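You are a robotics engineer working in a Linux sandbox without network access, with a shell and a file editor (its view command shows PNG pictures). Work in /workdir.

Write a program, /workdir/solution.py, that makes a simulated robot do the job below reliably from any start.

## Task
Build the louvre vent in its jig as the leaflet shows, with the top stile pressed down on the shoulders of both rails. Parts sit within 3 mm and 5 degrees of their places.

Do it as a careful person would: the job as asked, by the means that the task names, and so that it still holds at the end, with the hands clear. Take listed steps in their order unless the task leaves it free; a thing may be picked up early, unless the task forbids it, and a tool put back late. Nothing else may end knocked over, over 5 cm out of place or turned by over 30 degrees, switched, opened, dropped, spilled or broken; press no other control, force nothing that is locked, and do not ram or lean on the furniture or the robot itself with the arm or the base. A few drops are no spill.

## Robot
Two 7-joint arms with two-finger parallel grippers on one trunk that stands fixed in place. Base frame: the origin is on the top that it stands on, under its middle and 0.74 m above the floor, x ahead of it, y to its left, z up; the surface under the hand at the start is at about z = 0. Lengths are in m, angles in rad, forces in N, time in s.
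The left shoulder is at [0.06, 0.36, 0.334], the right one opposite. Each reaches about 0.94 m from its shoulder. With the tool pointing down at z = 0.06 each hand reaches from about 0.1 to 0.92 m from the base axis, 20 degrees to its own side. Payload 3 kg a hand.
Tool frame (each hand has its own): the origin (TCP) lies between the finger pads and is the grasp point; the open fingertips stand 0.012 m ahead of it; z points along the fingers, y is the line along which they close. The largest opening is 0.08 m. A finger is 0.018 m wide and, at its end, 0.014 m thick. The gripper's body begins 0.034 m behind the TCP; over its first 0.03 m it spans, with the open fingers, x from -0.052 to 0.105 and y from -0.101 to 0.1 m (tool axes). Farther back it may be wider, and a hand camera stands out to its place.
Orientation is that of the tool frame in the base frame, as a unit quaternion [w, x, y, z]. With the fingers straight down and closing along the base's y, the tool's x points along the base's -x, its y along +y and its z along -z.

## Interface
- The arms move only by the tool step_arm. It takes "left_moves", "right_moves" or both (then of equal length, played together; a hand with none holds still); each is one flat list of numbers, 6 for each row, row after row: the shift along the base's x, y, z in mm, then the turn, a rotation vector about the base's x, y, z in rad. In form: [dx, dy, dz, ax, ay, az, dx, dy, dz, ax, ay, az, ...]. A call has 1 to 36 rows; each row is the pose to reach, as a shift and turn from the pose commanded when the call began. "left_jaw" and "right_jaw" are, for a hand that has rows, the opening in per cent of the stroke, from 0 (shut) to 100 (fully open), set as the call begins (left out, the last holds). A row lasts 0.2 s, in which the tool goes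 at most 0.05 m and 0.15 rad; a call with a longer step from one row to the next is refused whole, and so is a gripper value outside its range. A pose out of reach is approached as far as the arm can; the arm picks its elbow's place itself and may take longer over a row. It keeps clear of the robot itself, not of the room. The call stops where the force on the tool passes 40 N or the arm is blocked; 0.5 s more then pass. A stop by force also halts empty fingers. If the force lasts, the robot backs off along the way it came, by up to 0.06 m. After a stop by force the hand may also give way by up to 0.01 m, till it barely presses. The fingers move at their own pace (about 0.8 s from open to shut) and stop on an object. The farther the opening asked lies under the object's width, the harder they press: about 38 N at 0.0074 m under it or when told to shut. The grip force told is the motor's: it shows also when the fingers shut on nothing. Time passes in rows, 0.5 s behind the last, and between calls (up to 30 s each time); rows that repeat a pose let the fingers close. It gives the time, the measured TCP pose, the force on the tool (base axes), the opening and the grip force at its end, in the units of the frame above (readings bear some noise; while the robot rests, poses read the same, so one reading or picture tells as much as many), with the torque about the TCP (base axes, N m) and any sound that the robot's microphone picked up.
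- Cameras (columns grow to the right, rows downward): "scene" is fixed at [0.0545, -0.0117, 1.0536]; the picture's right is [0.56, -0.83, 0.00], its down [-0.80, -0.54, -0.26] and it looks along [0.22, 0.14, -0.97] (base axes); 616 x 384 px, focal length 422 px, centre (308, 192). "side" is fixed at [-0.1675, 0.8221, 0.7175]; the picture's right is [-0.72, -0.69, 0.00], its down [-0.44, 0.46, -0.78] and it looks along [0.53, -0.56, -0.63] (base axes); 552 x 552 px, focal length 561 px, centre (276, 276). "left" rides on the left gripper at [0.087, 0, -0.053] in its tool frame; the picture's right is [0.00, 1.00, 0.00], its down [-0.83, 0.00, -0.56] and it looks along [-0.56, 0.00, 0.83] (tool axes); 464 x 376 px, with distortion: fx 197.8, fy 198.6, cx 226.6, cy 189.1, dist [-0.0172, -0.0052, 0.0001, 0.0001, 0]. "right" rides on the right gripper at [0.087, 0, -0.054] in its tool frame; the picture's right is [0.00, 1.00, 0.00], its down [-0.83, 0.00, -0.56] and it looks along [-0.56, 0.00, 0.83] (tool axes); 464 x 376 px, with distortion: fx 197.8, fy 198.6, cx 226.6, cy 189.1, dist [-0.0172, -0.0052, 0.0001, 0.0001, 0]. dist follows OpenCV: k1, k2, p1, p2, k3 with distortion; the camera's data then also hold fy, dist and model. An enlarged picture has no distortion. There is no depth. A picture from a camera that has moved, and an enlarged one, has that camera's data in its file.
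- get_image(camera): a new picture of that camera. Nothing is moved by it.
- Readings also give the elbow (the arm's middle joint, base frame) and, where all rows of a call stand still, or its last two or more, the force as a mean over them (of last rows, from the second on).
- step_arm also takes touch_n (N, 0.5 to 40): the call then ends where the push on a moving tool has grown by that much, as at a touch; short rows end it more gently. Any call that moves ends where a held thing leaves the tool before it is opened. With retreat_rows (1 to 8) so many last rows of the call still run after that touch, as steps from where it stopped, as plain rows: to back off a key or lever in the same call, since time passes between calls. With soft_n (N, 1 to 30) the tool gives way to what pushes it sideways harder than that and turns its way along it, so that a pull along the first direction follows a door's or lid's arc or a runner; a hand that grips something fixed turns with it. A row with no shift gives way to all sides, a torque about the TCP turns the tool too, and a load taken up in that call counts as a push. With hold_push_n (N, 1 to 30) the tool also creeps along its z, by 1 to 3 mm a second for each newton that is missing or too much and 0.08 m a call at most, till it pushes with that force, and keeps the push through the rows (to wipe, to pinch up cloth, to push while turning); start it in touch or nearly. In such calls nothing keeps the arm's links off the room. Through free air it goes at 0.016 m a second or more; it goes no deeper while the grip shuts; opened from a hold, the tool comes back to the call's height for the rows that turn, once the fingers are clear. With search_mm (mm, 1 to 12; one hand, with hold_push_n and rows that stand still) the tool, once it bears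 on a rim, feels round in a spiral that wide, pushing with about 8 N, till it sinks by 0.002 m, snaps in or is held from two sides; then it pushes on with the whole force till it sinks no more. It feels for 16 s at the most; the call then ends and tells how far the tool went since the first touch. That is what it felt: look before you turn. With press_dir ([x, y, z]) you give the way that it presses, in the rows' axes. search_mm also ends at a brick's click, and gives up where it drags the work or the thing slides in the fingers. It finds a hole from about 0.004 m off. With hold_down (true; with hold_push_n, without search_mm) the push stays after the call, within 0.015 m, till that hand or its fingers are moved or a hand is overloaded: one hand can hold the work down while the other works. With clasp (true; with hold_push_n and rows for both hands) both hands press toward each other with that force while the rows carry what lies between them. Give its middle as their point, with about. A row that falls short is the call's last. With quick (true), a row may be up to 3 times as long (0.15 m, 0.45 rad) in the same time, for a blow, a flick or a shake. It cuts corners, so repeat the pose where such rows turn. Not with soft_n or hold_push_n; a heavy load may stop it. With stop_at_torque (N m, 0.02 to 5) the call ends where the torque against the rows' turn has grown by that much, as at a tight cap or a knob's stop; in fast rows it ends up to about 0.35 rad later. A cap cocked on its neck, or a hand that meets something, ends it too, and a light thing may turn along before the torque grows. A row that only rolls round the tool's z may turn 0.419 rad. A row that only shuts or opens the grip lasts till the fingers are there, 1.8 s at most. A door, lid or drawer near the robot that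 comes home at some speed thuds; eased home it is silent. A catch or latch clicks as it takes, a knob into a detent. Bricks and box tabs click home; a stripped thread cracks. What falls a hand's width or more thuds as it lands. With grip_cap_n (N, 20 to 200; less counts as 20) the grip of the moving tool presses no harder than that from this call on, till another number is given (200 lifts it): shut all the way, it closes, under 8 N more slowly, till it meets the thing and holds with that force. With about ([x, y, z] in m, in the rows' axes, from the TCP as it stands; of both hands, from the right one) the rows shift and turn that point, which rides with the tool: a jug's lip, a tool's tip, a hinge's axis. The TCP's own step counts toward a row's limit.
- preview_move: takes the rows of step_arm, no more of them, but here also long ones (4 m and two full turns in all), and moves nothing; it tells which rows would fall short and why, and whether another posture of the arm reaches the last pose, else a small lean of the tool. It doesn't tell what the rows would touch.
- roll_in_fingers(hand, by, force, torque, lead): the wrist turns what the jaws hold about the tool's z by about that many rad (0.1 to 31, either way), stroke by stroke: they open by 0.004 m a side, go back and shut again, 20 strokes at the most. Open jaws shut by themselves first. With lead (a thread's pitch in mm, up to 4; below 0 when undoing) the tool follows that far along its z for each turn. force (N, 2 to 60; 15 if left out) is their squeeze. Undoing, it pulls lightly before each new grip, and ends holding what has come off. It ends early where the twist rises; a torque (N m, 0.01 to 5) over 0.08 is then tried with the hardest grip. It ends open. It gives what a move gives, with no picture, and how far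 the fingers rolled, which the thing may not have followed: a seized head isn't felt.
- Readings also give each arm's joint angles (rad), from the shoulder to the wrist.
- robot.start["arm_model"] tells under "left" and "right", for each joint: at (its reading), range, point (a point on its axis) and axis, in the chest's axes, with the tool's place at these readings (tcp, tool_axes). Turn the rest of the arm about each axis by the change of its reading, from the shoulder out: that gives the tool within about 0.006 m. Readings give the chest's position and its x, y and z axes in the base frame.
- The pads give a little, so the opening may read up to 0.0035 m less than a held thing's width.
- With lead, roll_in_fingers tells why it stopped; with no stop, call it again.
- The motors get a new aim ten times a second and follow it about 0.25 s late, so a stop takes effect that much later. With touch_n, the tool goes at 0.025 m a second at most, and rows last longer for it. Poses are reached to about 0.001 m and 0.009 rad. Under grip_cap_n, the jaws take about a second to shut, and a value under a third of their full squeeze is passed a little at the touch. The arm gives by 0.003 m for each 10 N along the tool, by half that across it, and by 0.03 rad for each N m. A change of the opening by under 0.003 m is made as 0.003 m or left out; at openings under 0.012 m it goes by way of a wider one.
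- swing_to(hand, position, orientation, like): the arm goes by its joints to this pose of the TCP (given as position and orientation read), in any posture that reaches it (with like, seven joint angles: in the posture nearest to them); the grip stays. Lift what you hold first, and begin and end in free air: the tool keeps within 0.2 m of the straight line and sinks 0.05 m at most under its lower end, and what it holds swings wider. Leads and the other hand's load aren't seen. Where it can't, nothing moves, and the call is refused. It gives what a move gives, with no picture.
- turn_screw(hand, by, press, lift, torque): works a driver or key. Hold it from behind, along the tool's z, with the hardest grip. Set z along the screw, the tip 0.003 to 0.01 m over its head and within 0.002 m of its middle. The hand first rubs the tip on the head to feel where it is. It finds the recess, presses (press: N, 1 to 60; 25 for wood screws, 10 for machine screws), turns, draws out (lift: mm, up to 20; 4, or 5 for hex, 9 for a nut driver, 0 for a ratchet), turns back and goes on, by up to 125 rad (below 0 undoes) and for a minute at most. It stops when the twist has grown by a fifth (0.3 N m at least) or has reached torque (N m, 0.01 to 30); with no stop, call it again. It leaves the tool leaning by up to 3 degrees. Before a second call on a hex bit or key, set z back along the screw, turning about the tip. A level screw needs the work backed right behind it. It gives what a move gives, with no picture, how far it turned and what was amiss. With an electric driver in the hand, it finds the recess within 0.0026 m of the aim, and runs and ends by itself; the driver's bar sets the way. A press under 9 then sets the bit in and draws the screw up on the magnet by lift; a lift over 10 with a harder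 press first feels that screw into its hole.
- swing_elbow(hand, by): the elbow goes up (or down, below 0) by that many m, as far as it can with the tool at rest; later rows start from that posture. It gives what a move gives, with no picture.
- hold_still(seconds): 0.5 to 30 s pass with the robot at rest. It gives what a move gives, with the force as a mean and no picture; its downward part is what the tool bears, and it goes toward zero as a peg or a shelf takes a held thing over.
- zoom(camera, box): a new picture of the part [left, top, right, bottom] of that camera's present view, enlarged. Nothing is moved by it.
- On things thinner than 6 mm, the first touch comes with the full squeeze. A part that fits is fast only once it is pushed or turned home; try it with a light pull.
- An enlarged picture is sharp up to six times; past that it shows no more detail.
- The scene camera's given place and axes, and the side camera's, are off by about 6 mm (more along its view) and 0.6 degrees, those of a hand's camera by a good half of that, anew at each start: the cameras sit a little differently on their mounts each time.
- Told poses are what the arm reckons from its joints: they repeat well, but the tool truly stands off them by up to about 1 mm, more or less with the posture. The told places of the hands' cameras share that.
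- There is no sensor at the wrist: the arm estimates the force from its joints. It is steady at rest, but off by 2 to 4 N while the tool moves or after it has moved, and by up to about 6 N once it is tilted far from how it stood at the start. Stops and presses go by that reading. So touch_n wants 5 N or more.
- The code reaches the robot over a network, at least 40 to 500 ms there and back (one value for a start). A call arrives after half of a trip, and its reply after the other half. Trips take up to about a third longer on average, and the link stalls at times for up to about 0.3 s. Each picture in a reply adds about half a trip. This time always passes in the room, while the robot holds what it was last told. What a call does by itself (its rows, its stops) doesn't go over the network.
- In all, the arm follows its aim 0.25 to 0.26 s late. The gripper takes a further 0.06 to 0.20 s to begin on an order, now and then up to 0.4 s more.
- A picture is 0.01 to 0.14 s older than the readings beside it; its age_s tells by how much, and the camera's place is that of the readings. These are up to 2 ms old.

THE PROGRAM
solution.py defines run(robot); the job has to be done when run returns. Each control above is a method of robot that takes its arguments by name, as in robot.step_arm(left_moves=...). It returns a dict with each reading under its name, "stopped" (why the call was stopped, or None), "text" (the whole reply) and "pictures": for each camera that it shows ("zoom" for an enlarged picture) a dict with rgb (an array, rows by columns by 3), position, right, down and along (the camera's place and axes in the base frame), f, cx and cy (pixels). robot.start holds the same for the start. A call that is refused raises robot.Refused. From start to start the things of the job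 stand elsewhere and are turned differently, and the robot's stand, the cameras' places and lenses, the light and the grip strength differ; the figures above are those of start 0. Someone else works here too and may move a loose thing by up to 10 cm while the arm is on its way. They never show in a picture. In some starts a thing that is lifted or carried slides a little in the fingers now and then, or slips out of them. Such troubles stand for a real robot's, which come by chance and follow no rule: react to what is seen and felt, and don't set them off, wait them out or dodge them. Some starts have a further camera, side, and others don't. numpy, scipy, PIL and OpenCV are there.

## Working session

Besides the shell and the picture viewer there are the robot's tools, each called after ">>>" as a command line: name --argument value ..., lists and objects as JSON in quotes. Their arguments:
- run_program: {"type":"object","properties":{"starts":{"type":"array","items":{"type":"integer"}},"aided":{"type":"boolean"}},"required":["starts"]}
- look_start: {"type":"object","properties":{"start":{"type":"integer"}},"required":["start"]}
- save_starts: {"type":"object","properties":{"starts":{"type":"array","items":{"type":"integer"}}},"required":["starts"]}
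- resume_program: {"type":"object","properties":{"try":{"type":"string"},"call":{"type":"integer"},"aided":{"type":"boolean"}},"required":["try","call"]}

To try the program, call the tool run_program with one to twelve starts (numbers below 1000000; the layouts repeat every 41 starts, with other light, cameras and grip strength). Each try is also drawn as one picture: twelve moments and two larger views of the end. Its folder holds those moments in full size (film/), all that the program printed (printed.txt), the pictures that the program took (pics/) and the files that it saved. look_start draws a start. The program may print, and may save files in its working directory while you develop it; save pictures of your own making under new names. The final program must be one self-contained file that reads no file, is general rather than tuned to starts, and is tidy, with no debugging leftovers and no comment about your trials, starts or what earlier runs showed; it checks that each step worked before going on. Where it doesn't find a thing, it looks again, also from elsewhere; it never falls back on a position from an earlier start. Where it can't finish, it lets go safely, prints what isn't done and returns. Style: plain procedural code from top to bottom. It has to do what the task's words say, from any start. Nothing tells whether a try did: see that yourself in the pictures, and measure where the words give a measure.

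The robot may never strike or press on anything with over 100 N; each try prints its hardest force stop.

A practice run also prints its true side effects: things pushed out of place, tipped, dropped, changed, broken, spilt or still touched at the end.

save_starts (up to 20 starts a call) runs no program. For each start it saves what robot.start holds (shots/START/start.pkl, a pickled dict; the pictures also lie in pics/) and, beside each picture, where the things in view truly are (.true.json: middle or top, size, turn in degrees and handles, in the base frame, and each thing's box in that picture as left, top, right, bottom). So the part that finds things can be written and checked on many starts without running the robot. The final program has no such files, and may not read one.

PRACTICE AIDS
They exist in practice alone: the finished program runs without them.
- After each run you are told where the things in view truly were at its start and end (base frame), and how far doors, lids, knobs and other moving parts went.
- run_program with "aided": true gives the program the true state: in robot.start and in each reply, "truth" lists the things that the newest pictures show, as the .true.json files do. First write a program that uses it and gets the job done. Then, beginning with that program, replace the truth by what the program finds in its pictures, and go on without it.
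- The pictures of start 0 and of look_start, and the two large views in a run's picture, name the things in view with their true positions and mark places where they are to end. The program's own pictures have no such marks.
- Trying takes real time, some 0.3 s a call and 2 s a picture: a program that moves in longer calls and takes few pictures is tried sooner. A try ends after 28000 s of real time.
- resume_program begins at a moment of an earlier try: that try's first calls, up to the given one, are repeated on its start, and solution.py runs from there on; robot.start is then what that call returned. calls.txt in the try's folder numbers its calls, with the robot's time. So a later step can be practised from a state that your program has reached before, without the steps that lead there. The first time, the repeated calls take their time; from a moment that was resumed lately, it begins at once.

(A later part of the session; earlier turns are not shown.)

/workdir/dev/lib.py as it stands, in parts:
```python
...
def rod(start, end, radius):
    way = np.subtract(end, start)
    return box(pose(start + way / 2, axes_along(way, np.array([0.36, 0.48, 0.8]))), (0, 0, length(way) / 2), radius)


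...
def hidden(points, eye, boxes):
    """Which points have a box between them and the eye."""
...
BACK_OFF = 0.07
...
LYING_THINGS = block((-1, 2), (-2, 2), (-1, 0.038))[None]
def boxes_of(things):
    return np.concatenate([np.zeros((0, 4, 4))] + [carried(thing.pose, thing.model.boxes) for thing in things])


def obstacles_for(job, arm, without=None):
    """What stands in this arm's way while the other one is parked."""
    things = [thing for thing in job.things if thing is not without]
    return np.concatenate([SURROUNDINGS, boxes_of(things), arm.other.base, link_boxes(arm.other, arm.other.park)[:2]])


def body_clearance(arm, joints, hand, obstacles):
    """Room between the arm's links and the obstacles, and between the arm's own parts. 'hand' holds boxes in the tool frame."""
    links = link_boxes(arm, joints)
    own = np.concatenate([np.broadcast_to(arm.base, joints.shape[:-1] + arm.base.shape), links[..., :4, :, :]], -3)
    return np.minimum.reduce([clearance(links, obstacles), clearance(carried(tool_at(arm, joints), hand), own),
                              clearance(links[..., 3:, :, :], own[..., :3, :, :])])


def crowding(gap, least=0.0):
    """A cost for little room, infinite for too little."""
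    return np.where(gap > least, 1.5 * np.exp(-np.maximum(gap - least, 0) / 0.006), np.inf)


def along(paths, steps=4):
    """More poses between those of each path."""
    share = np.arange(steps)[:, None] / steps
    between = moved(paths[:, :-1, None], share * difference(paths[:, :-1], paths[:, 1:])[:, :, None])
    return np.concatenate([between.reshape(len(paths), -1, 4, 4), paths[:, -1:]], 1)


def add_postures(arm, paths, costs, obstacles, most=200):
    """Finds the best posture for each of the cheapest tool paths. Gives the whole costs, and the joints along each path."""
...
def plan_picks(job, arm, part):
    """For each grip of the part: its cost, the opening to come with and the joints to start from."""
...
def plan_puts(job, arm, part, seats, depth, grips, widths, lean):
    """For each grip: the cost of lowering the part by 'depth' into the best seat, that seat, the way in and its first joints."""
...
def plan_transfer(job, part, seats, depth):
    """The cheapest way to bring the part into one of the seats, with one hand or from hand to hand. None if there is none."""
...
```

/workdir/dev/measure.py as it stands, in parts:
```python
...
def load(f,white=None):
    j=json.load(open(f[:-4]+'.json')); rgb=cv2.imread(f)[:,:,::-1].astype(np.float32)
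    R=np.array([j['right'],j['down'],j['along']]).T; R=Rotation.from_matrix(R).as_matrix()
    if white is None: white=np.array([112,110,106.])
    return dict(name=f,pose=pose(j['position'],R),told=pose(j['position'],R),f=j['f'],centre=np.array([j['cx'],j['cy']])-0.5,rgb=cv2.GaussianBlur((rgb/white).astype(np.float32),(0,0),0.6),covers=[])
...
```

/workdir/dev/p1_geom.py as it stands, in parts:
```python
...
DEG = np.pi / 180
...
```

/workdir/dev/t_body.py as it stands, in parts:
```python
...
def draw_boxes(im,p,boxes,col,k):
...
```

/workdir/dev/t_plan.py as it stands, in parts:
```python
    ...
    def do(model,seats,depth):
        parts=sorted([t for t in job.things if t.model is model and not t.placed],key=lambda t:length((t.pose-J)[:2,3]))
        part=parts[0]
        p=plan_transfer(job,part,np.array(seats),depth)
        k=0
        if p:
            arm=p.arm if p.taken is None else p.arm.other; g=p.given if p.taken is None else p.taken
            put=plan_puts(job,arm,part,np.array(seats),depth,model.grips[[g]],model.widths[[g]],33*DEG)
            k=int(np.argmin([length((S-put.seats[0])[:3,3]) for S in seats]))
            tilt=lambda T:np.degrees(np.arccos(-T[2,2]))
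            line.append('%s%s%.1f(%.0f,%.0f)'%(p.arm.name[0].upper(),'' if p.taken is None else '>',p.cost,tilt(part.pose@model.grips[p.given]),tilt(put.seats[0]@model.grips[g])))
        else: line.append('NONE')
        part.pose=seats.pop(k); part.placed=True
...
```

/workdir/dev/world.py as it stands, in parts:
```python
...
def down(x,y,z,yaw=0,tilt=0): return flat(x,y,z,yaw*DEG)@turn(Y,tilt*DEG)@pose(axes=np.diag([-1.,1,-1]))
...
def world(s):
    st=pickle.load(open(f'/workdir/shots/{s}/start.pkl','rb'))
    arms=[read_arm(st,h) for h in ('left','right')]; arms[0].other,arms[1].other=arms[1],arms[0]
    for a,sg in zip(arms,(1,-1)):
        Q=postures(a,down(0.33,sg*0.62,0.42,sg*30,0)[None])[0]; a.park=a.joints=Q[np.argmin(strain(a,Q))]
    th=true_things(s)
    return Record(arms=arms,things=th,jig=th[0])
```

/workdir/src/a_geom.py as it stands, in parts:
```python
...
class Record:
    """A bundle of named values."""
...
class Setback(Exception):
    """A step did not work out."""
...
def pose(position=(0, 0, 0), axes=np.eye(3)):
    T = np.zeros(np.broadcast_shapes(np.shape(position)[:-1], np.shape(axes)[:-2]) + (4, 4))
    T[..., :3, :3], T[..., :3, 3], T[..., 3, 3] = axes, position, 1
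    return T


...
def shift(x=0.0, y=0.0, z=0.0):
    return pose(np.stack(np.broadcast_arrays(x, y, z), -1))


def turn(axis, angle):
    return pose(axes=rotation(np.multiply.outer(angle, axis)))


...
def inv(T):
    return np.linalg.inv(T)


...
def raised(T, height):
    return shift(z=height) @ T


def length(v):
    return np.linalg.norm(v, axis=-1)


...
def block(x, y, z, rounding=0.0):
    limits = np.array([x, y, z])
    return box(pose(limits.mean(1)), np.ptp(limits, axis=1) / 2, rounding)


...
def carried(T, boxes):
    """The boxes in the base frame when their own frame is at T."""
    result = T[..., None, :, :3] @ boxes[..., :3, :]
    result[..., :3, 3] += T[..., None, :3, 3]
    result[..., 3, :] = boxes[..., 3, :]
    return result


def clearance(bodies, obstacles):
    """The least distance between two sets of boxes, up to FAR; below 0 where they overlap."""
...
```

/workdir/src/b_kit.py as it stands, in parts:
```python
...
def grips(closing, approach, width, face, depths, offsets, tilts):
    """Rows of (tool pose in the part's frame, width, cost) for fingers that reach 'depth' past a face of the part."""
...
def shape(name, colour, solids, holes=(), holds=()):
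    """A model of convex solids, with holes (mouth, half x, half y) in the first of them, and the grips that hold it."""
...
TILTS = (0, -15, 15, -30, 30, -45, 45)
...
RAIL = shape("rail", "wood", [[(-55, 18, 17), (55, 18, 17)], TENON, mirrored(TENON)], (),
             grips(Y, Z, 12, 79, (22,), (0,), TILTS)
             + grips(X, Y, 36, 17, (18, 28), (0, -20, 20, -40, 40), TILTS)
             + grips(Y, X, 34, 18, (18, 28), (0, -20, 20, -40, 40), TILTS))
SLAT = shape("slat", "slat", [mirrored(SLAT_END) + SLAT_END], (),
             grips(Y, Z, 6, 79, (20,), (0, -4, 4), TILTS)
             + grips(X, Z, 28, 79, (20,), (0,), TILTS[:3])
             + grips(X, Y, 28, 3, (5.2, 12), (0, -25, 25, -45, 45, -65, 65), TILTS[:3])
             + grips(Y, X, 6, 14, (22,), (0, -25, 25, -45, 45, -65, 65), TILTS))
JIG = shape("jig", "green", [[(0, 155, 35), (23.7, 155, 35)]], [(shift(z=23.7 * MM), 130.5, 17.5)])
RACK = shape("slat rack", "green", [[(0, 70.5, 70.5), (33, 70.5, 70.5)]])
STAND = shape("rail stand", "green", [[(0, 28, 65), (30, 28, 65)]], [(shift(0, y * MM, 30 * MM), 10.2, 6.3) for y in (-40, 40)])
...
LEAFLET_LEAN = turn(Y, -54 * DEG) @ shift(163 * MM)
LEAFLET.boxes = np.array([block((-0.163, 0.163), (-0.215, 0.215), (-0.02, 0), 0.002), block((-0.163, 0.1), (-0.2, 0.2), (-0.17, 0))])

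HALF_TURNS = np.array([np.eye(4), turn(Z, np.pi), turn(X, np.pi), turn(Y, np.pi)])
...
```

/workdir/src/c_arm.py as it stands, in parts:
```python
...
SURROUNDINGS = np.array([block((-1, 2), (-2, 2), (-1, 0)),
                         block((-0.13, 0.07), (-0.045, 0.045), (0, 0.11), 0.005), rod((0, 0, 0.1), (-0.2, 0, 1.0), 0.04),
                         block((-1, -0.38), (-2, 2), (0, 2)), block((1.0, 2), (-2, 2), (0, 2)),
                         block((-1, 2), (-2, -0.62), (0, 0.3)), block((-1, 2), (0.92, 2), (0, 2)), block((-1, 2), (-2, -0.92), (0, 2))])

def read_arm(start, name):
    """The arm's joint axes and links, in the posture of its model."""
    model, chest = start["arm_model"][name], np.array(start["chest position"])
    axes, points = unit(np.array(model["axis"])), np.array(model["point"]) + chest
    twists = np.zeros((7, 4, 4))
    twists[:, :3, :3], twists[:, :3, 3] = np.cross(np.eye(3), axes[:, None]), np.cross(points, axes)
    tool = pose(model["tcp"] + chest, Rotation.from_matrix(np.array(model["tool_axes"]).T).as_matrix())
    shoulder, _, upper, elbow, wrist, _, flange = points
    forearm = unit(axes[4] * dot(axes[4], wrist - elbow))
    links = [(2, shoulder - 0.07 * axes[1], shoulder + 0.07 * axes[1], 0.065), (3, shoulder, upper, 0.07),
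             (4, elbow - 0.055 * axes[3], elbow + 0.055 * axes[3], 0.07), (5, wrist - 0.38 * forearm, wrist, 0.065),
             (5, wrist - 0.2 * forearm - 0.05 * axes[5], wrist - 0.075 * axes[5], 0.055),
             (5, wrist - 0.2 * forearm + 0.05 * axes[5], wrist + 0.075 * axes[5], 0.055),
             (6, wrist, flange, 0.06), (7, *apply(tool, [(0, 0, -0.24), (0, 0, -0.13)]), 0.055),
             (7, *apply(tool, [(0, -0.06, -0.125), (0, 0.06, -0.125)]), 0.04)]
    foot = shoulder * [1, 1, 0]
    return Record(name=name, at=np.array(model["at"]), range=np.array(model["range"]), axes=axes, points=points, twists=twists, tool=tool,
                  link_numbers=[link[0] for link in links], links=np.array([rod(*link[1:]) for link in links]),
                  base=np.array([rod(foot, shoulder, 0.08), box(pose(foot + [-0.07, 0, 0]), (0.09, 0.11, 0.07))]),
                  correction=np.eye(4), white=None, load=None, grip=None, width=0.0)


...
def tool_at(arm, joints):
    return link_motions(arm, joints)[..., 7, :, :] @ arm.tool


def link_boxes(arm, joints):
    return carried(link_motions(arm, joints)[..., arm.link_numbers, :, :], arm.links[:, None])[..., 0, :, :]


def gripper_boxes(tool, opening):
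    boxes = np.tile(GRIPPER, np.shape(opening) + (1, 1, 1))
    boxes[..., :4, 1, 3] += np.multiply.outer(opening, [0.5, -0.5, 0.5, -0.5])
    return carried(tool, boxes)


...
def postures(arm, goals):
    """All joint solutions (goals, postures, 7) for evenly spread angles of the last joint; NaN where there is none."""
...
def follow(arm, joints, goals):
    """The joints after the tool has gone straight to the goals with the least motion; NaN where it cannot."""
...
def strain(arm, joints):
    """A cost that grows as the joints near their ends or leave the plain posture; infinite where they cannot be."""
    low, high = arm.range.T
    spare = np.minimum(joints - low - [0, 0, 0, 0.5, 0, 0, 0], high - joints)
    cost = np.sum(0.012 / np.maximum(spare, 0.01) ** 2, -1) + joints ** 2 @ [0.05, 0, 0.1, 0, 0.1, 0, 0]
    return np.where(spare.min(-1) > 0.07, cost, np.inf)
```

```bash
cd /workdir/dev; python3 - <<'E'
s=open('t_plan.py').read()
s=s.replace("else: line.append('NONE')","""else: line.append('NONE[%s]'%','.join('%s%d/%d'%(a.name[0],np.isfinite(plan_picks(job,a,part).costs).sum(),np.isfinite(plan_puts(job,a,part,np.array(seats),depth,model.grips,model.widths,33*DEG).costs).sum()) for a in job.arms))""")
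s=s.replace("np.arccos(-T[2,2])","np.arccos(min(1,-T[2,2]))")
open('t_plan.py','w').write(s)
E
export OMP_NUM_THREADS=1 OPENBLAS_NUM_THREADS=1; (timeout 570 python3 t_plan.py $(seq 0 2 39) > /tmp/a.txt &  timeout 570 python3 t_plan.py $(seq 1 2 39) > /tmp/b.txt; wait); sort -n /tmp/a.txt /tmp/b.txt | sed 's/(0,0)//g'
```

```text
0 [0.335 0.15 ] R1.3 R1.0 R1.1 R1.2 R1.1 L1.3 R1.0 L>7.2 L>6.8(15,0) NONE[l0/32,r0/32] 29s
1 [0.335 0.1  ] R1.7 R1.1 R1.0 L1.3 R1.1 L1.2 L1.1 L>6.0 L>8.6(45,0) NONE[l0/32,r0/32] 30s
2 [0.335 0.1  ] R1.2 R1.1 R1.0 L1.3 R1.1 L1.2 L1.1 R>6.9 L>6.6 R>9.5 25s
3 [0.335 0.   ] R1.3 L1.1 R1.1 L1.2 R1.2 L1.2 R1.2 R>6.3 L>6.4(15,0) R3.8(15,15) 21s
4 [0.285 0.05 ] R1.8 L1.7 R1.2 L1.3 L1.2 L1.2 L1.2 L>6.0 L>6.4 L>11.4(30,15) 26s
5 [0.335 0.   ] R2.0 L1.1 R1.1 L1.2 R1.2 L1.2 R1.2 L>7.4 NONE[l0/20,r0/20] NONE[l0/32,r0/32] 27s
6 [0.335 0.15 ] R1.4 R1.0 R1.1 R1.2 R1.1 L1.3 R1.0 R>6.9 L>5.8 NONE[l0/32,r0/32] 29s
7 [0.335 0.1  ] L>11.2 R1.1 R1.0 L1.3 R1.1 L1.2 L1.1 R>6.2 L>5.8 R1.3 29s
8 [0.285 0.15 ] R1.8 R1.2 R1.1 R1.7 R1.1 L1.6 R1.2 NONE[l0/20,r0/20] NONE[l0/0,r0/12] L>9.9(15,0) 30s
9 [0.335 0.   ] L1.8 L1.1 R1.1 L1.2 R1.2 L1.2 R1.2 R>6.5 L>5.9 R>12.4(30,15) 31s
10 [0.335 0.   ] L5.4 L1.1 R1.1 L1.2 R1.2 L1.2 R1.2 R>6.2 R>7.1(4,0) L>10.8(15,0) 28s
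11 [0.235 0.   ] R1.8 L1.6 L1.4 L1.8 L1.2 L2.6(15,15) L1.2 L>6.8(15,0) R>6.2(15,0) NONE[l0/32,r0/32] 29s
12 [0.185 0.05 ] R1.4 L2.5(15,15) L2.9(15,15) L3.6 L1.5 L4.1(15,15) L1.5 L>6.6(15,0) L>9.2(45,15) NONE[l0/32,r0/32] 25s
13 [0.335 0.1  ] R1.6 R1.1 R1.0 L1.3 R1.1 L1.2 L1.1 L>5.9 L>8.2(45,0) NONE[l0/32,r0/32] 26s
14 [0.285 0.05 ] R3.3 L1.7 R1.2 L1.3 L1.2 L1.2 L1.2 R>6.5 L>6.4(15,0) R1.4 23s
15 [0.185 0.05 ] R1.5 L2.5(15,15) L2.9(15,15) L3.6 L1.5 L4.1(15,15) L1.5 R>9.7(15,0) L>6.6(15,0) NONE[l0/32,r0/32] 22s
16 [0.135 0.1  ] R2.7 L>8.0(0,15) R3.2(15,15) L4.7(15,15) L3.1(15,15) R>10.5(75,15) L2.2 R>7.6(15,0) NONE[l36/0,r17/0] R1.6 21s
17 [0.335 0.15 ] R3.2 R1.0 R1.1 R1.2 R1.1 L1.3 R1.0 R>6.1 L>7.1(15,0) R1.6 23s
18 [0.285 0.   ] R1.4 L1.2 L1.2 L1.2 L1.1 L1.3 L1.3 R>6.6 L>5.9 NONE[l0/32,r0/32] 23s
19 [0.285 0.05 ] R1.6 L1.7 R1.2 L1.3 L1.2 L1.2 L1.2 R>7.0 L>6.9 R1.9 22s
20 [0.335 0.   ] R1.8 L1.1 R1.1 L1.2 R1.2 L1.2 R1.2 L>6.1 R>6.7 R3.4(15,15) 22s
21 [0.285 0.05 ] R1.3 L1.7 R1.2 L1.3 L1.2 L1.2 L1.2 L>5.9 NONE[l0/20,r0/20] L>9.7 22s
22 [0.135 0.1  ] R1.6 L>8.0(0,15) R3.2(15,15) L6.0(15,15) L3.1(15,15) R>9.9(75,15) L2.2 R>6.9 NONE[l26/0,r0/0] R3.5 20s
23 [0.335 0.1  ] R1.8 R1.1 R1.0 L1.3 R1.1 L1.2 L1.1 R>7.0(15,0) L>5.8 NONE[l0/32,r0/32] 28s
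24 [0.285 0.1  ] R1.3 R1.6 R1.1 L1.7 R1.3 L1.3 L1.1 L>7.6(30,0) L>6.6 R1.5 25s
25 [0.285 0.05 ] R1.7 L1.7 R1.2 L1.3 L1.2 L1.2 L1.2 L>6.0 L>6.3 NONE[l0/32,r0/32] 27s
26 [0.285 0.   ] R1.8 L1.2 L1.2 L1.2 L1.1 L1.3 L1.3 R>6.4(15,0) R>7.1(15,0) L1.2 26s
27 [0.185 0.   ] R3.6 L3.5 L1.8 L4.1(15,15) L1.5 NONE[l0/48,r0/48] L2.0 NONE[l0/20,r0/20] L>7.1(15,0) L1.6 27s
28 [0.335 0.1  ] R1.3 R1.1 R1.0 L1.3 R1.1 L1.2 L1.1 R>6.8 L>7.3(30,0) R2.4 27s
29 [0.335 0.1  ] R1.3 R1.1 R1.0 L1.3 R1.1 L1.2 L1.1 R>7.9 L>7.1 NONE[l0/32,r0/32] 27s
30 [0.285 0.05 ] R1.8 L1.7 R1.2 L1.3 L1.2 L1.2 L1.2 R>6.8(15,0) L>7.3 NONE[l0/32,r0/32] 24s
31 [0.185 0.   ] L1.5 L3.5 L1.8 L4.1(15,15) L1.5 NONE[l0/48,r0/48] L2.0 R>6.8(8,0) L>7.9 L2.0 22s
32 [0.335 0.1  ] R1.3 R1.1 R1.0 L1.3 R1.1 L1.2 L1.1 L>7.8(15,0) L>7.4 L4.1(15,15) 24s
33 [0.335 0.1  ] R1.9 R1.1 R1.0 L1.3 R1.1 L1.2 L1.1 R>8.2 L>5.9 L3.0(15,15) 23s
34 [0.335 0.   ] L2.4 L1.1 R1.1 L1.2 R1.2 L1.2 R1.2 R>6.7 L>6.0 R1.8 23s
35 [0.335 0.1  ] R1.5 R1.1 R1.0 L1.3 R1.1 L1.2 L1.1 R>6.9 L>9.2(15,0) R1.4 25s
36 [0.335 0.   ] L1.3 L1.1 R1.1 L1.2 R1.2 L1.2 R1.2 L>6.6 L>7.3(30,0) R3.3 24s
37 [0.335 0.1  ] R1.3 R1.1 R1.0 L1.3 R1.1 L1.2 L1.1 R>6.9(15,0) L>5.8 R1.7 25s
38 [0.235 0.15 ] R1.3 R1.6 R1.7 R2.5(15,15) R1.4 L2.6(15,15) L1.6 L>6.3 NONE[l2/0,r0/0] R1.3 23s
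39 [0.285 0.   ] L2.0 L1.2 L1.2 L1.2 L1.1 L1.3 L1.3 R>8.2(15,0) L>8.1(30,0) R1.8 24s
```

```bash
cd /workdir/src; python3 - <<'E'
s=open('b_kit.py').read()
s=s.replace("""grips(Y, Z, 12, 79, (22,), (0,), TILTS)
""","""grips(Y, Z, 12, 79, (22,), (0,), TILTS) + grips(X, Z, 20, 79, (20,), (-5, 5), TILTS)
""")
open('b_kit.py','w').write(s)
s=open('c_arm.py').read()
s=s.replace("""                  correction=np.eye(4)""","""                  park=np.array([0, -0.65, 0.7 * np.sign(shoulder[1]), 2.15, 0.45 * np.sign(shoulder[1]), 1.3, 0]),
                  correction=np.eye(4)""")
open('c_arm.py','w').write(s)
s=open('../dev/world.py').read()
s=s.replace("Q=postures(a,down(0.33,sg*0.62,0.42,sg*30,0)[None])[0]; a.park=a.joints=Q[np.argmin(strain(a,Q))]","a.joints=a.park")
open('../dev/world.py','w').write(s)
E
cat a_geom.py b_kit.py c_arm.py d_plan.py > ../dev/lib.py; cd ../dev; cat > t_dbg.py <<'E'
from world import *
np.seterr(all='ignore'); np.set_printoptions(precision=3,suppress=True,linewidth=200)
job=world(27)
for a in job.arms: print(tool_at(a,a.park), link_boxes(a,a.park)[:,:3,3])
part=min([t for t in job.things if t.model is SLAT],key=lambda t:length(t.pose[:2,3]-[0.218,-0.352]))
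a=job.arms[0]; obs=obstacles_for(job,a,part)
p=plan_picks(job,a,part); print(np.isfinite(p.costs).sum(),p.costs.min())
tools=part.pose@SLAT.grips
for g in np.flatnonzero((tools[:,2,2]<-0.8)&(SLAT.grip_costs<0.8))[:12]:
    T=tools[g]; Q=postures(a,np.array([T@shift(z=-0.07),T])); st=strain(a,Q)
    q=Q[1,st[1].argmin()]
    print(g,T[:3,2],T[:3,0],'hand',clearance(gripper_boxes(T,0.024),obs),'strain',st.min(1),q, clearance(link_boxes(a,q)[:,None],obs) if np.isfinite(st[1].min()) else '')
E
python3 t_dbg.py
```

```text
[[-0.828  0.537  0.16   0.334]
 [ 0.515  0.842 -0.159 -0.008]
 [-0.22  -0.049 -0.974  0.499]
 [ 0.     0.     0.     1.   ]] [[ 0.06   0.36   0.334]
 [-0.035  0.36   0.46 ]
 [-0.081  0.307  0.624]
 [ 0.068  0.173  0.69 ]
 [ 0.11   0.072  0.689]
 [ 0.177  0.177  0.683]
 [ 0.273  0.039  0.638]
 [ 0.304  0.022  0.679]
 [ 0.314  0.012  0.62 ]]
[[-0.828  0.537  0.16   0.334]
 [ 0.515  0.842 -0.159 -0.728]
 [-0.22  -0.049 -0.974  0.499]
 [ 0.     0.     0.     1.   ]] [[ 0.06  -0.36   0.334]
 [-0.035 -0.36   0.46 ]
 [-0.081 -0.413  0.624]
 [ 0.068 -0.547  0.69 ]
 [ 0.11  -0.648  0.689]
 [ 0.177 -0.543  0.683]
 [ 0.273 -0.681  0.639]
 [ 0.304 -0.698  0.679]
 [ 0.314 -0.708  0.62 ]]
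1 3.1616000407524947
42 [ 0.  0. -1.] [-1.  0.  0.] hand -0.043300000144039986 strain [0.153 0.155] [ 1.29   0.761  0.084  1.397 -0.069  0.987  1.389] [ 0.03   0.03   0.03   0.017 -0.045  0.03   0.016  0.023  0.03 ]
43 [ 0.259  0.    -0.966] [-0.966  0.    -0.259] hand -0.06526337464578605 strain [0.206 0.207] [ 1.344  0.739  0.078  1.445 -0.385  0.949  1.624] [ 0.03   0.03   0.03  -0.016 -0.074  0.03  -0.012 -0.028  0.005]
44 [-0.259  0.    -0.966] [-0.966  0.     0.259] hand -0.02980516546806563 strain [0.141 0.138] [1.104 0.826 0.274 1.307 0.058 1.1   1.272] [0.03  0.03  0.03  0.03  0.007 0.03  0.03  0.03  0.03 ]
45 [ 0.5    0.    -0.866] [-0.866  0.    -0.5  ] hand -0.07789292158425559 strain [0.317 0.306] [ 1.831  0.806 -0.494  1.487 -0.225  0.875  1.624] [ 0.03   0.03  -0.014 -0.067 -0.078  0.012 -0.062 -0.086 -0.025]
46 [-0.5    0.    -0.866] [-0.866  0.     0.5  ] hand -0.009392921523815226 strain [0.178 0.149] [1.024 0.917 0.331 1.182 0.247 1.251 1.154] [0.03  0.03  0.03  0.03  0.03  0.03  0.024 0.03  0.03 ]
49 [ 0.  0. -1.] [-1.  0.  0.] hand -0.047300000144039976 strain [0.155 0.156] [ 1.305  0.757  0.071  1.402 -0.059  0.984  1.389] [ 0.03   0.03   0.03   0.013 -0.049  0.03   0.012  0.019  0.03 ]
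50 [ 0.259  0.    -0.966] [-0.966  0.    -0.259] hand -0.06926337464578605 strain [0.207 0.208] [ 1.36   0.736  0.063  1.449 -0.374  0.947  1.624] [ 0.03   0.03   0.03  -0.02  -0.077  0.03  -0.016 -0.032  0.001]
51 [-0.259  0.    -0.966] [-0.966  0.     0.259] hand -0.03380516546806565 strain [0.141 0.138] [1.116 0.82  0.264 1.315 0.068 1.095 1.272] [0.03  0.03  0.03  0.03  0.003 0.03  0.03  0.03  0.03 ]
56 [ 0.  0. -1.] [-1.  0.  0.] hand -0.03930000014403998 strain [0.152 0.153] [ 1.276  0.765  0.096  1.391 -0.08   0.99   1.389] [ 0.03   0.03   0.03   0.02  -0.042  0.03   0.02   0.027  0.03 ]
57 [ 0.259  0.    -0.966] [-0.966  0.    -0.259] hand -0.06126337464578605 strain [0.205 0.206] [ 1.327  0.742  0.092  1.441 -0.396  0.951  1.624] [ 0.03   0.03   0.03  -0.012 -0.071  0.03  -0.008 -0.024  0.009]
58 [-0.259  0.    -0.966] [-0.966  0.     0.259] hand -0.02580516546806564 strain [0.141 0.138] [1.093 0.831 0.284 1.299 0.048 1.104 1.272] [0.03  0.03  0.03  0.03  0.011 0.03  0.03  0.03  0.03 ]
63 [ 0.  0. -1.] [1. 0. 0.] hand 0.019699999859359982 strain [0.126 0.127] [ 1.142  0.78   0.283  1.394 -0.235  1.001 -1.667] [ 0.03   0.03   0.03   0.024 -0.038  0.03   0.018  0.023  0.03 ]
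```

```bash
cd /workdir/src; python3 - <<'E'
s=open('c_arm.py').read()
s=s.replace("""             (5, wrist - 0.2 * forearm - 0.05 * axes[5], wrist - 0.075 * axes[5], 0.055),
             (5, wrist - 0.2 * forearm + 0.05 * axes[5], wrist + 0.075 * axes[5], 0.055),
""","""             (5, wrist - 0.2 * forearm + 0.05 * bulge, wrist + 0.075 * bulge, 0.055),
""")
s=s.replace("""    links = [(2,""","""    bulge = axes[5] * np.sign(axes[5] @ np.cross(Z, forearm))
    links = [(2,""")
s=s.replace("""                  park=np.array([0, -0.65, 0.7 * np.sign(shoulder[1]), 2.15, 0.45 * np.sign(shoulder[1]), 1.3, 0]),
""","")
s=s.replace('''

def read_arm(''','''PARK = np.array([0, -0.6, -0.55, 2.2, -0.35, 1.3, 0])


def read_arm(''')
open('c_arm.py','w').write(s)
s=open('d_plan.py').read()
s=s.replace("arm.other.park","PARK")
open('d_plan.py','w').write(s)
s=open('../dev/world.py').read()
s=s.replace("a.joints=a.park","a.joints=PARK")
open('../dev/world.py','w').write(s)
E
cat a_geom.py b_kit.py c_arm.py d_plan.py > ../dev/lib.py; cd ../dev; cat > t_dbg.py <<'E'
from t_body import *
ims=[]
for s in range(40):
    st=pickle.load(open(f'../shots/{s}/start.pkl','rb'))
    for c in ('scene','side'):
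        if c not in st['pictures']: continue
        p=st['pictures'][c]; k=500/p['rgb'].shape[1]; im=cv2.resize(p['rgb'][:,:,::-1],None,fx=k,fy=k); ok=0
        for h in ('left','right'):
            a=read_arm(st,h); q=np.array(st[h+'_joint angles']); L=link_boxes(a,q)
            c3=(L[4,:3,3]-p['position'])@np.array([p['right'],p['down'],p['along']]).T; u=c3[:2]/c3[2]*p['f']
            ok+= abs(u[0])<p['cx']*0.8 and abs(u[1])<p['cy']*0.75
            draw_boxes(im,p,L[3:6],(0,0,255),k); draw_boxes(im,p,L[4:5],(0,255,0),k)
        if ok:
            o=np.zeros((380,500,3),np.uint8); o[:min(380,im.shape[0])]=im[:380,:500]; ims.append(o)
print(len(ims)); ims=ims[:6]
cv2.imwrite('../view/g.png',np.vstack([np.hstack(ims[i:i+3]) for i in (0,3)]))
print(tool_at(a,PARK))
E
python3 t_dbg.py
```

```text
22
[[-0.8972873   0.41967192  0.13693421  0.38932147]
 [ 0.406168    0.90636598 -0.11631104 -0.65062325]
 [-0.17292498 -0.04874612 -0.98372799  0.48743786]
 [ 0.          0.          0.          1.        ]]
```

View /workdir/view/g.png

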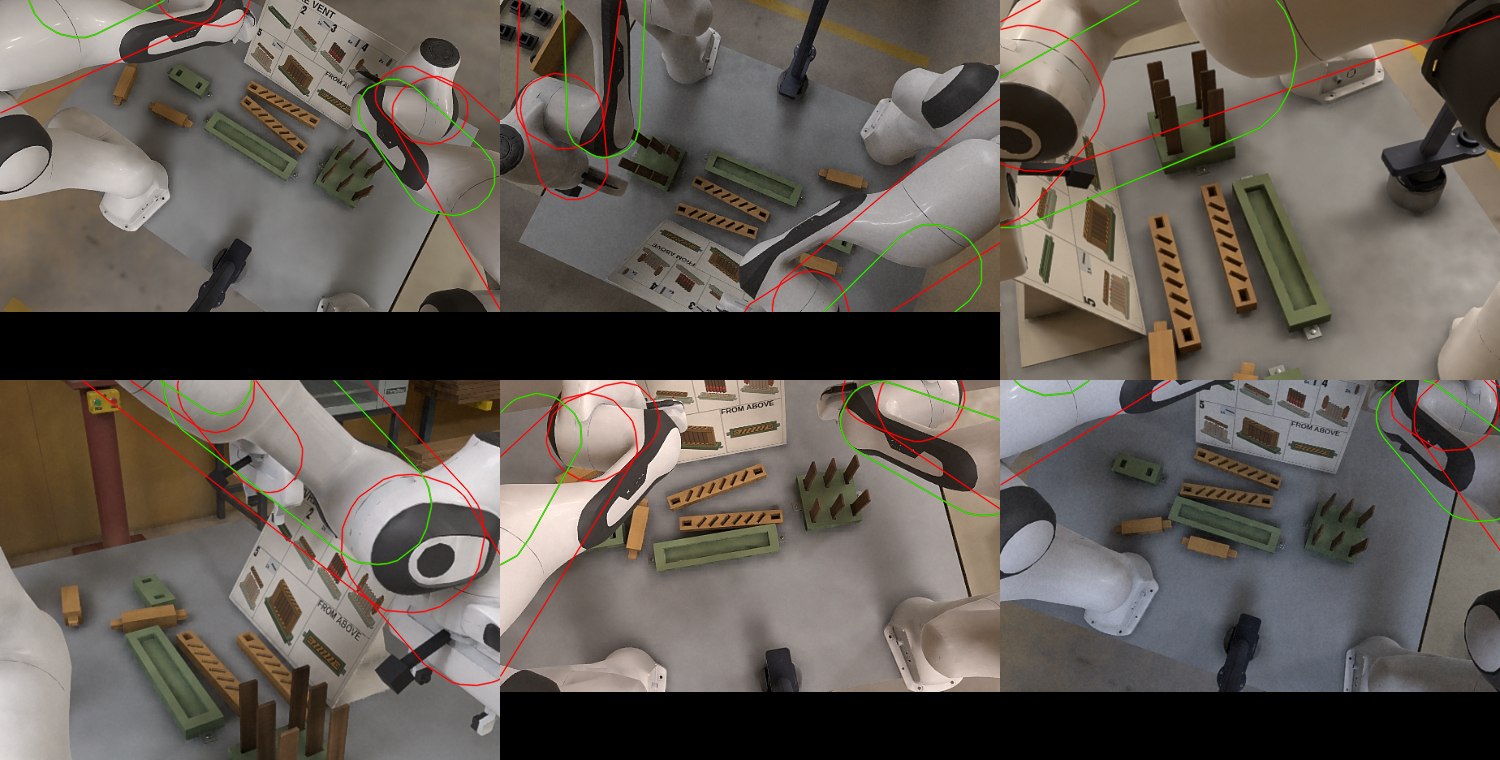

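```bash
cd /workdir/src; python3 - <<'E'
s=open('c_arm.py').read()
s=s.replace("bulge = axes[5] * np.sign(axes[5] @ np.cross(Z, forearm))","bulge = axes[5] * np.sign(axes[5] @ np.cross(forearm, Z) * shoulder[1])")
s=s.replace("PARK = np.array([0, -0.6, -0.55, 2.2, -0.35, 1.3, 0])","PARK = np.array([0, -0.65, -0.45, 2.25, -0.3, 1.3, 0])")
open('c_arm.py','w').write(s)
s=open('b_kit.py').read()
s=s.replace('''LEAFLET.boxes = np.array([block((-0.163, 0.163), (-0.215, 0.215), (-0.02, 0), 0.002), block((-0.163, 0.1), (-0.2, 0.2), (-0.17, 0))])
''','''LEAFLET.boxes = np.array([block((-0.163, 0.163), (-0.218, 0.218), (-0.17, 0))])
JIG.boxes = np.array([JIG.boxes[0], block((-0.176, 0.176), (-0.011, 0.011), (0, 0.005))])
RACK.boxes = np.array([RACK.boxes[0], block((-0.011, 0.011), (-0.092, 0.092), (0, 0.005))])
STAND.boxes = np.array([STAND.boxes[0], block((-0.011, 0.011), (-0.086, 0.086), (0, 0.005))])
''')
open('b_kit.py','w').write(s)
s=open('d_plan.py').read()
s+='''

def plan_drag(job, part):
    """How shut fingertips can draw a lying part to where there is room to grip it. None if they cannot."""
    model, obstacles = part.model, obstacles_for(job, job.arms[0], part)
    obstacles = np.concatenate([obstacles, job.arms[0].base])
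    angles, distances = np.array(list(itertools.product(np.arange(0, 360, 22.5) * DEG, (0.02, 0.03, 0.04, 0.055, 0.075, 0.1, 0.13)))).T
    slides = shift(distances * np.cos(angles), distances * np.sin(angles))
    ends = slides @ part.pose
    rubbing = clearance(carried(raised(along(np.stack([np.broadcast_to(part.pose, ends.shape), ends], 1), 8), 0.002), model.boxes), obstacles[1:])
    from_above = ((part.pose @ model.grips)[:, 2, 2] < -0.93) & (model.grip_costs < model.grip_costs[(part.pose @ model.grips)[:, 2, 2] < -0.8].min(initial=9) + 0.5)
    hands = gripper_boxes(ends[:, None] @ model.grips[from_above], model.widths[from_above] + 0.018)
    room = np.sort(clearance(hands, obstacles[1:]), 1)[:, -2:].mean(1)
    awkward = length(np.maximum(np.abs(ends[:, :2, 3] - [0.4, 0]) - [0.14, 0.27], 0))
    gains = 200 * np.minimum(room, 0.02) - 30 * awkward - 5 * distances + 100 * np.minimum(rubbing[:, -1], 0.01)
    gains[rubbing.min(1) < np.minimum(rubbing[:, 0], 0.004) - 0.001] = -np.inf

    lengthwise = np.argmax(model.half)
    across = np.delete(np.abs(part.pose[2, :3]) * model.half, lengthwise).sum()
    slope = abs(part.pose[2, lengthwise])
    best = Record(cost=np.inf)
    shares, yaws, tilts, k = np.array(list(itertools.product((0, -0.3, 0.3, -0.6, 0.6), np.arange(0, 360, 22.5) * DEG, np.array([0, -15, 15]) * DEG,
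                                                             np.argsort(-gains)[:10]))).T
    k = k.astype(int)
    spots = part.pose[:3, 3] + np.outer(shares * model.half[lengthwise], part.pose[:3, lengthwise]) + Z * across
    tools = pose(spots + Z * 0.009 * (np.abs(np.sin(tilts)) + 1.5 * slope)[:, None]) @ turn(Z, yaws) @ turn(Y, np.pi + tilts) @ shift(z=-0.012)
    paths = np.stack([raised(tools, BACK_OFF), tools, slides[k] @ tools, raised(slides[k] @ tools, BACK_OFF)], 1)
    for arm in job.arms:
        obstacles = obstacles_for(job, arm, part)
        costs = 4 * np.abs(shares) + 3 * np.abs(tilts) - gains[k] + crowding(clearance(gripper_boxes(along(paths, 3), 0.0), obstacles[1:]).min(1), 0.001)
        costs, joints = add_postures(arm, paths, costs, obstacles, 400)
        n = costs.argmin()
        if costs[n] < best.cost:
            best = Record(cost=costs[n], arm=arm, joints=joints[n, 0], spot=inv(part.pose) @ tools[n], slide=slides[k[n]])
    return best if np.isfinite(best.cost) and slope < 0.5 else None


def load_boxes(arm):
    """The hand and what it holds, in the tool frame."""
    hand = gripper_boxes(np.eye(4), arm.opening)
    return np.concatenate([hand, carried(inv(arm.grip), arm.load.model.boxes)]) if arm.load else hand


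def plan_route(job, arm, goal):
    """Postures through which the arm gets to the goal joints by straight joint moves, clear of everything."""
    other, hand = arm.other, load_boxes(arm)
    things = [thing for thing in job.things if thing is not arm.load and thing is not other.load]
    obstacles = np.concatenate([LYING_THINGS, SURROUNDINGS[1:], boxes_of(things), other.base, link_boxes(other, other.joints),
                                carried(tool_at(other, other.joints), load_boxes(other))])

    def room(joints):
        return np.minimum(clearance(carried(tool_at(arm, joints), hand), obstacles), body_clearance(arm, joints, hand, obstacles))

    nodes, ends = [np.array([arm.joints, goal])], tool_at(arm, np.array([arm.joints, goal]))
    for height in (0.06, 0.12, 0.18, 0.26):
        nodes.append(follow(arm, nodes[-1], raised(ends, height)))
    random = np.random.default_rng(len(job.things) + int(job.clock))
    mixes = random.dirichlet((1, 1, 0.7), 240) @ np.array([arm.joints, goal, PARK * [1, 1, 0, 1, 0, 1, 1]])
    nodes = np.concatenate(nodes + [mixes + random.normal(size=mixes.shape) * random.uniform(0, 0.7, (len(mixes), 1))])
    nodes = nodes[(np.arange(len(nodes)) < 2) | np.isfinite(strain(arm, nodes))]
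    gaps = room(nodes)
    kept = (np.arange(len(nodes)) < 2) | (gaps > 0.018)
    nodes, needed = nodes[kept], np.minimum(gaps[kept] - 0.002, 0.015)
    steps = nodes[:, None] - nodes
    times, checked = 0.6 + np.abs(steps).max(2) + 0.3 * length(steps), set()
    for _ in range(600):
        totals, following = dijkstra(times, indices=1, return_predecessors=True)
        if not np.isfinite(totals[0]):
            break
        route = [0]
        while route[-1] != 1:
            route.append(following[route[-1]])
        for a, b in set(zip(route, route[1:])) - checked:
            share = np.linspace(0, 1, int(length(steps[a, b]) / 0.025) + 3)
            near_ends = np.minimum(needed[a] + 0.03 * share * length(steps[a, b]), needed[b] + 0.03 * (1 - share) * length(steps[a, b]))
            if np.any(room(nodes[a] + share[:, None] * steps[b, a]) < np.minimum(near_ends, 0.015)):
                times[a, b] = times[b, a] = np.inf
                break
            checked.add((a, b))
        else:
            return nodes[route[1:]]
    raise Setback(f"no free way for the {arm.name} arm")
'''
open('d_plan.py','w').write(s)
s=open('../dev/t_plan.py').read()
s=s.replace("""        k=0
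""","""        k=0
        for _ in range(4):
            if p: break
            d=plan_drag(job,part)
            if not d: line.append('nodrag'); break
            line.append('d%s(%.0f,%.0f)'%(d.arm.name[0],*(d.slide[:2,3]*1000))); part.pose=d.slide@part.pose
            p=plan_transfer(job,part,np.array(seats),depth)
""")
open('../dev/t_plan.py','w').write(s)
E
cat a_geom.py b_kit.py c_arm.py d_plan.py > ../dev/lib.py; cd ../dev; export OMP_NUM_THREADS=1 OPENBLAS_NUM_THREADS=1; (timeout 570 python3 t_plan.py 0 1 5 6 8 11 12 13 15 16 18 > /tmp/a.txt 2>&1 &  timeout 570 python3 t_plan.py 21 22 23 25 27 29 30 31 38 9 > /tmp/b.txt 2>&1; wait); sort -n /tmp/a.txt /tmp/b.txt | sed 's/(0,0)//g'
```

```text
0 [0.335 0.15 ] R1.3 R1.0 R1.0 R1.2 R1.0 L1.3 R1.1 R>7.1(15,0) L>6.5(15,0) L>10.0(15,0) 23s
1 [0.335 0.1  ] R1.7 R1.1 R1.0 L1.3 R1.1 L1.2 R1.1 L>5.9 R>6.8 dl(-37,-15) R1.2 26s
5 [0.335 0.   ] L2.0 L1.0 R1.1 L1.2 R1.1 L1.2 R1.2 L>7.4 L>8.9(45,0) dr(-39,39) R1.7 27s
6 [0.335 0.15 ] R1.4 R1.0 R1.0 R1.2 R1.0 L1.3 R1.1 R>6.3 L>5.7 dl(-28,28) R1.7 27s
8 [0.285 0.15 ] R1.8 R1.1 R1.0 R1.7 R1.1 L1.6 R1.2 dr(-71,-71) R>6.3 dr(-15,-37) dr(-8,-18) nodrag NONE[l0/8,r0/40] L>9.6(15,0) 51s
9 [0.335 0.   ] L1.8 L1.0 R1.1 L1.2 R1.1 L1.2 R1.2 R>6.2 L>5.9 R>12.6(30,15) 26s
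11 [0.235 0.   ] R1.8 L1.5 L1.4 L1.5 L1.2 L1.5 L1.2 R>6.5 L>6.4 dl(-37,-15) L1.6 37s
12 [0.185 0.05 ] R1.3 L2.5(15,15) L2.8(15,15) L2.5 L1.5 L2.2 L1.2 L>6.4 L>8.6(45,15) dr(-40,0) R1.2 32s
13 [0.335 0.1  ] R1.6 R1.1 R1.0 L1.3 R1.1 L1.2 R1.1 L>5.7 R>6.5 dl(-51,21) R1.2 34s
15 [0.185 0.05 ] R1.5 L2.5(15,15) L2.8(15,15) L2.5 L1.5 L2.2 L1.2 R>7.9 L>6.6(15,0) dr(-39,39) R1.3 34s
16 [0.135 0.1  ] R2.7 L>7.6 R3.4(15,15) L4.4(15,15) L3.0(15,15) L5.5(15,15) L1.7 R>7.0 L>10.4(30,30) R1.6 22s
18 [0.285 0.   ] L1.3 L1.2 L1.2 L1.2 L1.2 L1.2 L1.3 R>6.2 L>5.9 dr(-51,21) L1.2 34s
21 [0.285 0.05 ] R1.3 L1.6 R1.2 L1.3 L1.2 L1.2 L1.2 L>5.8 L>9.2(45,0) L>9.4 25s
22 [0.135 0.1  ] R1.6 L>7.6 R3.4(15,15) L5.0(15,15) L3.0(15,15) L5.5(15,15) L1.7 R>6.8 L>9.8(0,30) R2.6 17s
23 [0.335 0.1  ] R1.7 R1.1 R1.0 L1.3 R1.1 L1.2 R1.1 R>6.1 L>5.8 R>10.3(15,0) 19s
25 [0.285 0.05 ] R1.6 L1.6 R1.2 L1.3 L1.2 L1.2 L1.2 L>5.8 L>6.1 dl(-40,0) R1.4 26s
27 [0.185 0.   ] R3.6 L2.2 L1.7 L2.4 L1.2 L5.0(15,15) L1.2 nodrag NONE[l0/20,r0/20] L>7.8(45,0) R1.5 23s
29 [0.335 0.1  ] R1.2 R1.1 R1.0 L1.3 R1.1 L1.2 R1.1 R>7.1(15,0) L>7.1 dl(-40,0) R1.3 33s
30 [0.285 0.05 ] R1.8 L1.6 R1.2 L1.3 L1.2 L1.2 L1.2 R>6.8(15,0) L>7.4(45,0) dl(-37,-15) R1.2 35s
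31 [0.185 0.   ] L1.4 L2.2 L1.7 L2.4 L1.2 L5.0(15,15) L1.2 R>6.7(8,0) L>8.0 L1.7 24s
38 [0.235 0.15 ] R1.3 R1.5 R1.1 R2.5(15,15) R1.4 L2.1 L1.6 L>6.2 L>8.2(45,0) R1.2 24s
```

```bash
cd /workdir/dev; cat > t_post.py <<'E'
from lib import *
import pickle
g=np.stack(np.meshgrid(np.arange(-0.2,0.12,0.004),np.arange(-0.08,0.081,0.004),np.arange(0,0.3,0.004),indexing='ij'),-1); P=g.reshape(-1,3)
dark=np.zeros(len(P)); seen=np.zeros(len(P))
for s in range(40):
    st=pickle.load(open(f'../shots/{s}/start.pkl','rb'))
    for c in ('scene','side'):
        if c not in st['pictures']: continue
        p=st['pictures'][c]; R=np.array([p['right'],p['down'],p['along']]); q=(P-p['position'])@R.T
        u=np.array([p['cx'],p['cy']])+p['f']*q[:,:2]/q[:,2:]; H,W=p['rgb'].shape[:2]
        ok=(u[:,0]>0)&(u[:,0]<W-1)&(u[:,1]>0)&(u[:,1]<H-1)
        B=np.concatenate([np.concatenate([link_boxes(a,np.array(st[a.name+'_joint angles'])),a.base]) for a in [read_arm(st,h) for h in ('left','right')]])
        if hidden(np.array([[0,0,0.08]]),np.array(p['position']),B)[0]: continue
        G=p['rgb'].astype(float).mean(2); lvl=np.median(G)
        v=G[u[ok,1].astype(int),u[ok,0].astype(int)]; seen[ok]+=1; dark[ok]+=v<0.68*lvl
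f=(dark/np.maximum(seen,1)).reshape(g.shape[:3]); print(seen.max())
ims=[f.max(1).T[::-1],f.max(2).T[::-1],f.max(0).T[::-1]]
o=np.zeros((80,215),np.float32); x=0
for im in ims: o[:im.shape[0],x:x+im.shape[1]]=im; x+=im.shape[1]+3
o=cv2.applyColorMap(cv2.resize((o*255).astype(np.uint8),None,fx=6,fy=6,interpolation=0),cv2.COLORMAP_JET); cv2.imwrite('../view/g.png',o)
for k in range(0,75,4):
    m=f[:,:,k]>0.7
    if m.any(): print('z %.3f x %.3f %.3f y %.3f %.3f'%(g[0,0,k,2],g[:,:,k,0][m].min(),g[:,:,k,0][m].max(),g[:,:,k,1][m].min(),g[:,:,k,1][m].max()))
E
python3 t_post.py
```

```text
49.0
z 0.000 x -0.124 0.064 y -0.028 0.060
z 0.016 x -0.124 0.068 y -0.028 0.060
z 0.032 x -0.120 0.068 y -0.028 0.060
z 0.048 x -0.116 0.068 y -0.028 0.056
z 0.064 x -0.116 0.068 y -0.028 0.056
z 0.080 x -0.116 0.072 y -0.028 0.052
z 0.096 x -0.120 0.072 y -0.032 0.052
z 0.112 x -0.108 0.072 y -0.028 0.048
z 0.128 x -0.104 0.072 y -0.024 0.048
z 0.144 x -0.104 0.068 y -0.024 0.044
z 0.160 x -0.180 0.064 y -0.056 0.044
z 0.176 x -0.200 0.060 y -0.064 0.044
z 0.192 x -0.168 0.060 y -0.048 0.040
z 0.208 x -0.200 0.056 y -0.060 0.040
z 0.224 x -0.104 0.056 y -0.028 0.036
z 0.240 x -0.200 0.056 y -0.060 0.032
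z 0.256 x -0.200 0.052 y -0.060 0.032
z 0.272 x -0.180 0.052 y -0.048 0.028
z 0.288 x -0.180 0.048 y -0.044 0.028
```

```bash
cd /workdir/dev; cat > t_post.py <<'E'
from t_body import *
import json
B=np.array([block((-0.04,0.04),(-0.04,0.04),(0,0.07)),block((-0.13,0.06),(-0.027,0.027),(0.09,0.11)),rod((0,0,0.1),(-0.06,0,0.37),0.025)])
ims=[]
def one(p,k0=4):
    R=np.array([p['right'],p['down'],p['along']]); c=(np.array([0,0,0.08])-p['position'])@R.T
    u=np.array([p['cx'],p['cy']])+p['f']*c[:2]/c[2]; k=1500*c[2]/p['f']
    H,W=p['rgb'].shape[:2]
    if not(20<u[0]<W-20 and 20<u[1]<H-20): return
    im=cv2.resize(p['rgb'][:,:,::-1],None,fx=k,fy=k,interpolation=cv2.INTER_CUBIC); draw_boxes(im,p,B,(0,255,255),k)
    ims.append(cv2.getRectSubPix(im,(400,400),tuple(u*k)))
for n in ('039','042'):
    p=json.load(open(f'../runs/010_start0/pics/{n}_zoom.json')); p['rgb']=cv2.imread(f'../runs/010_start0/pics/{n}_zoom.png')[:,:,::-1]; one(p)
for s in [27,8]+list(range(1,40)):
    st=pickle.load(open(f'../shots/{s}/start.pkl','rb'))
    if 'side' in st['pictures']: one(st['pictures']['side'])
ims=ims[:8]; cv2.imwrite('../view/g.png',np.vstack([np.hstack(ims[i:i+4]) for i in (0,4)]))
E
python3 t_post.py
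```

```text
(no output)
```

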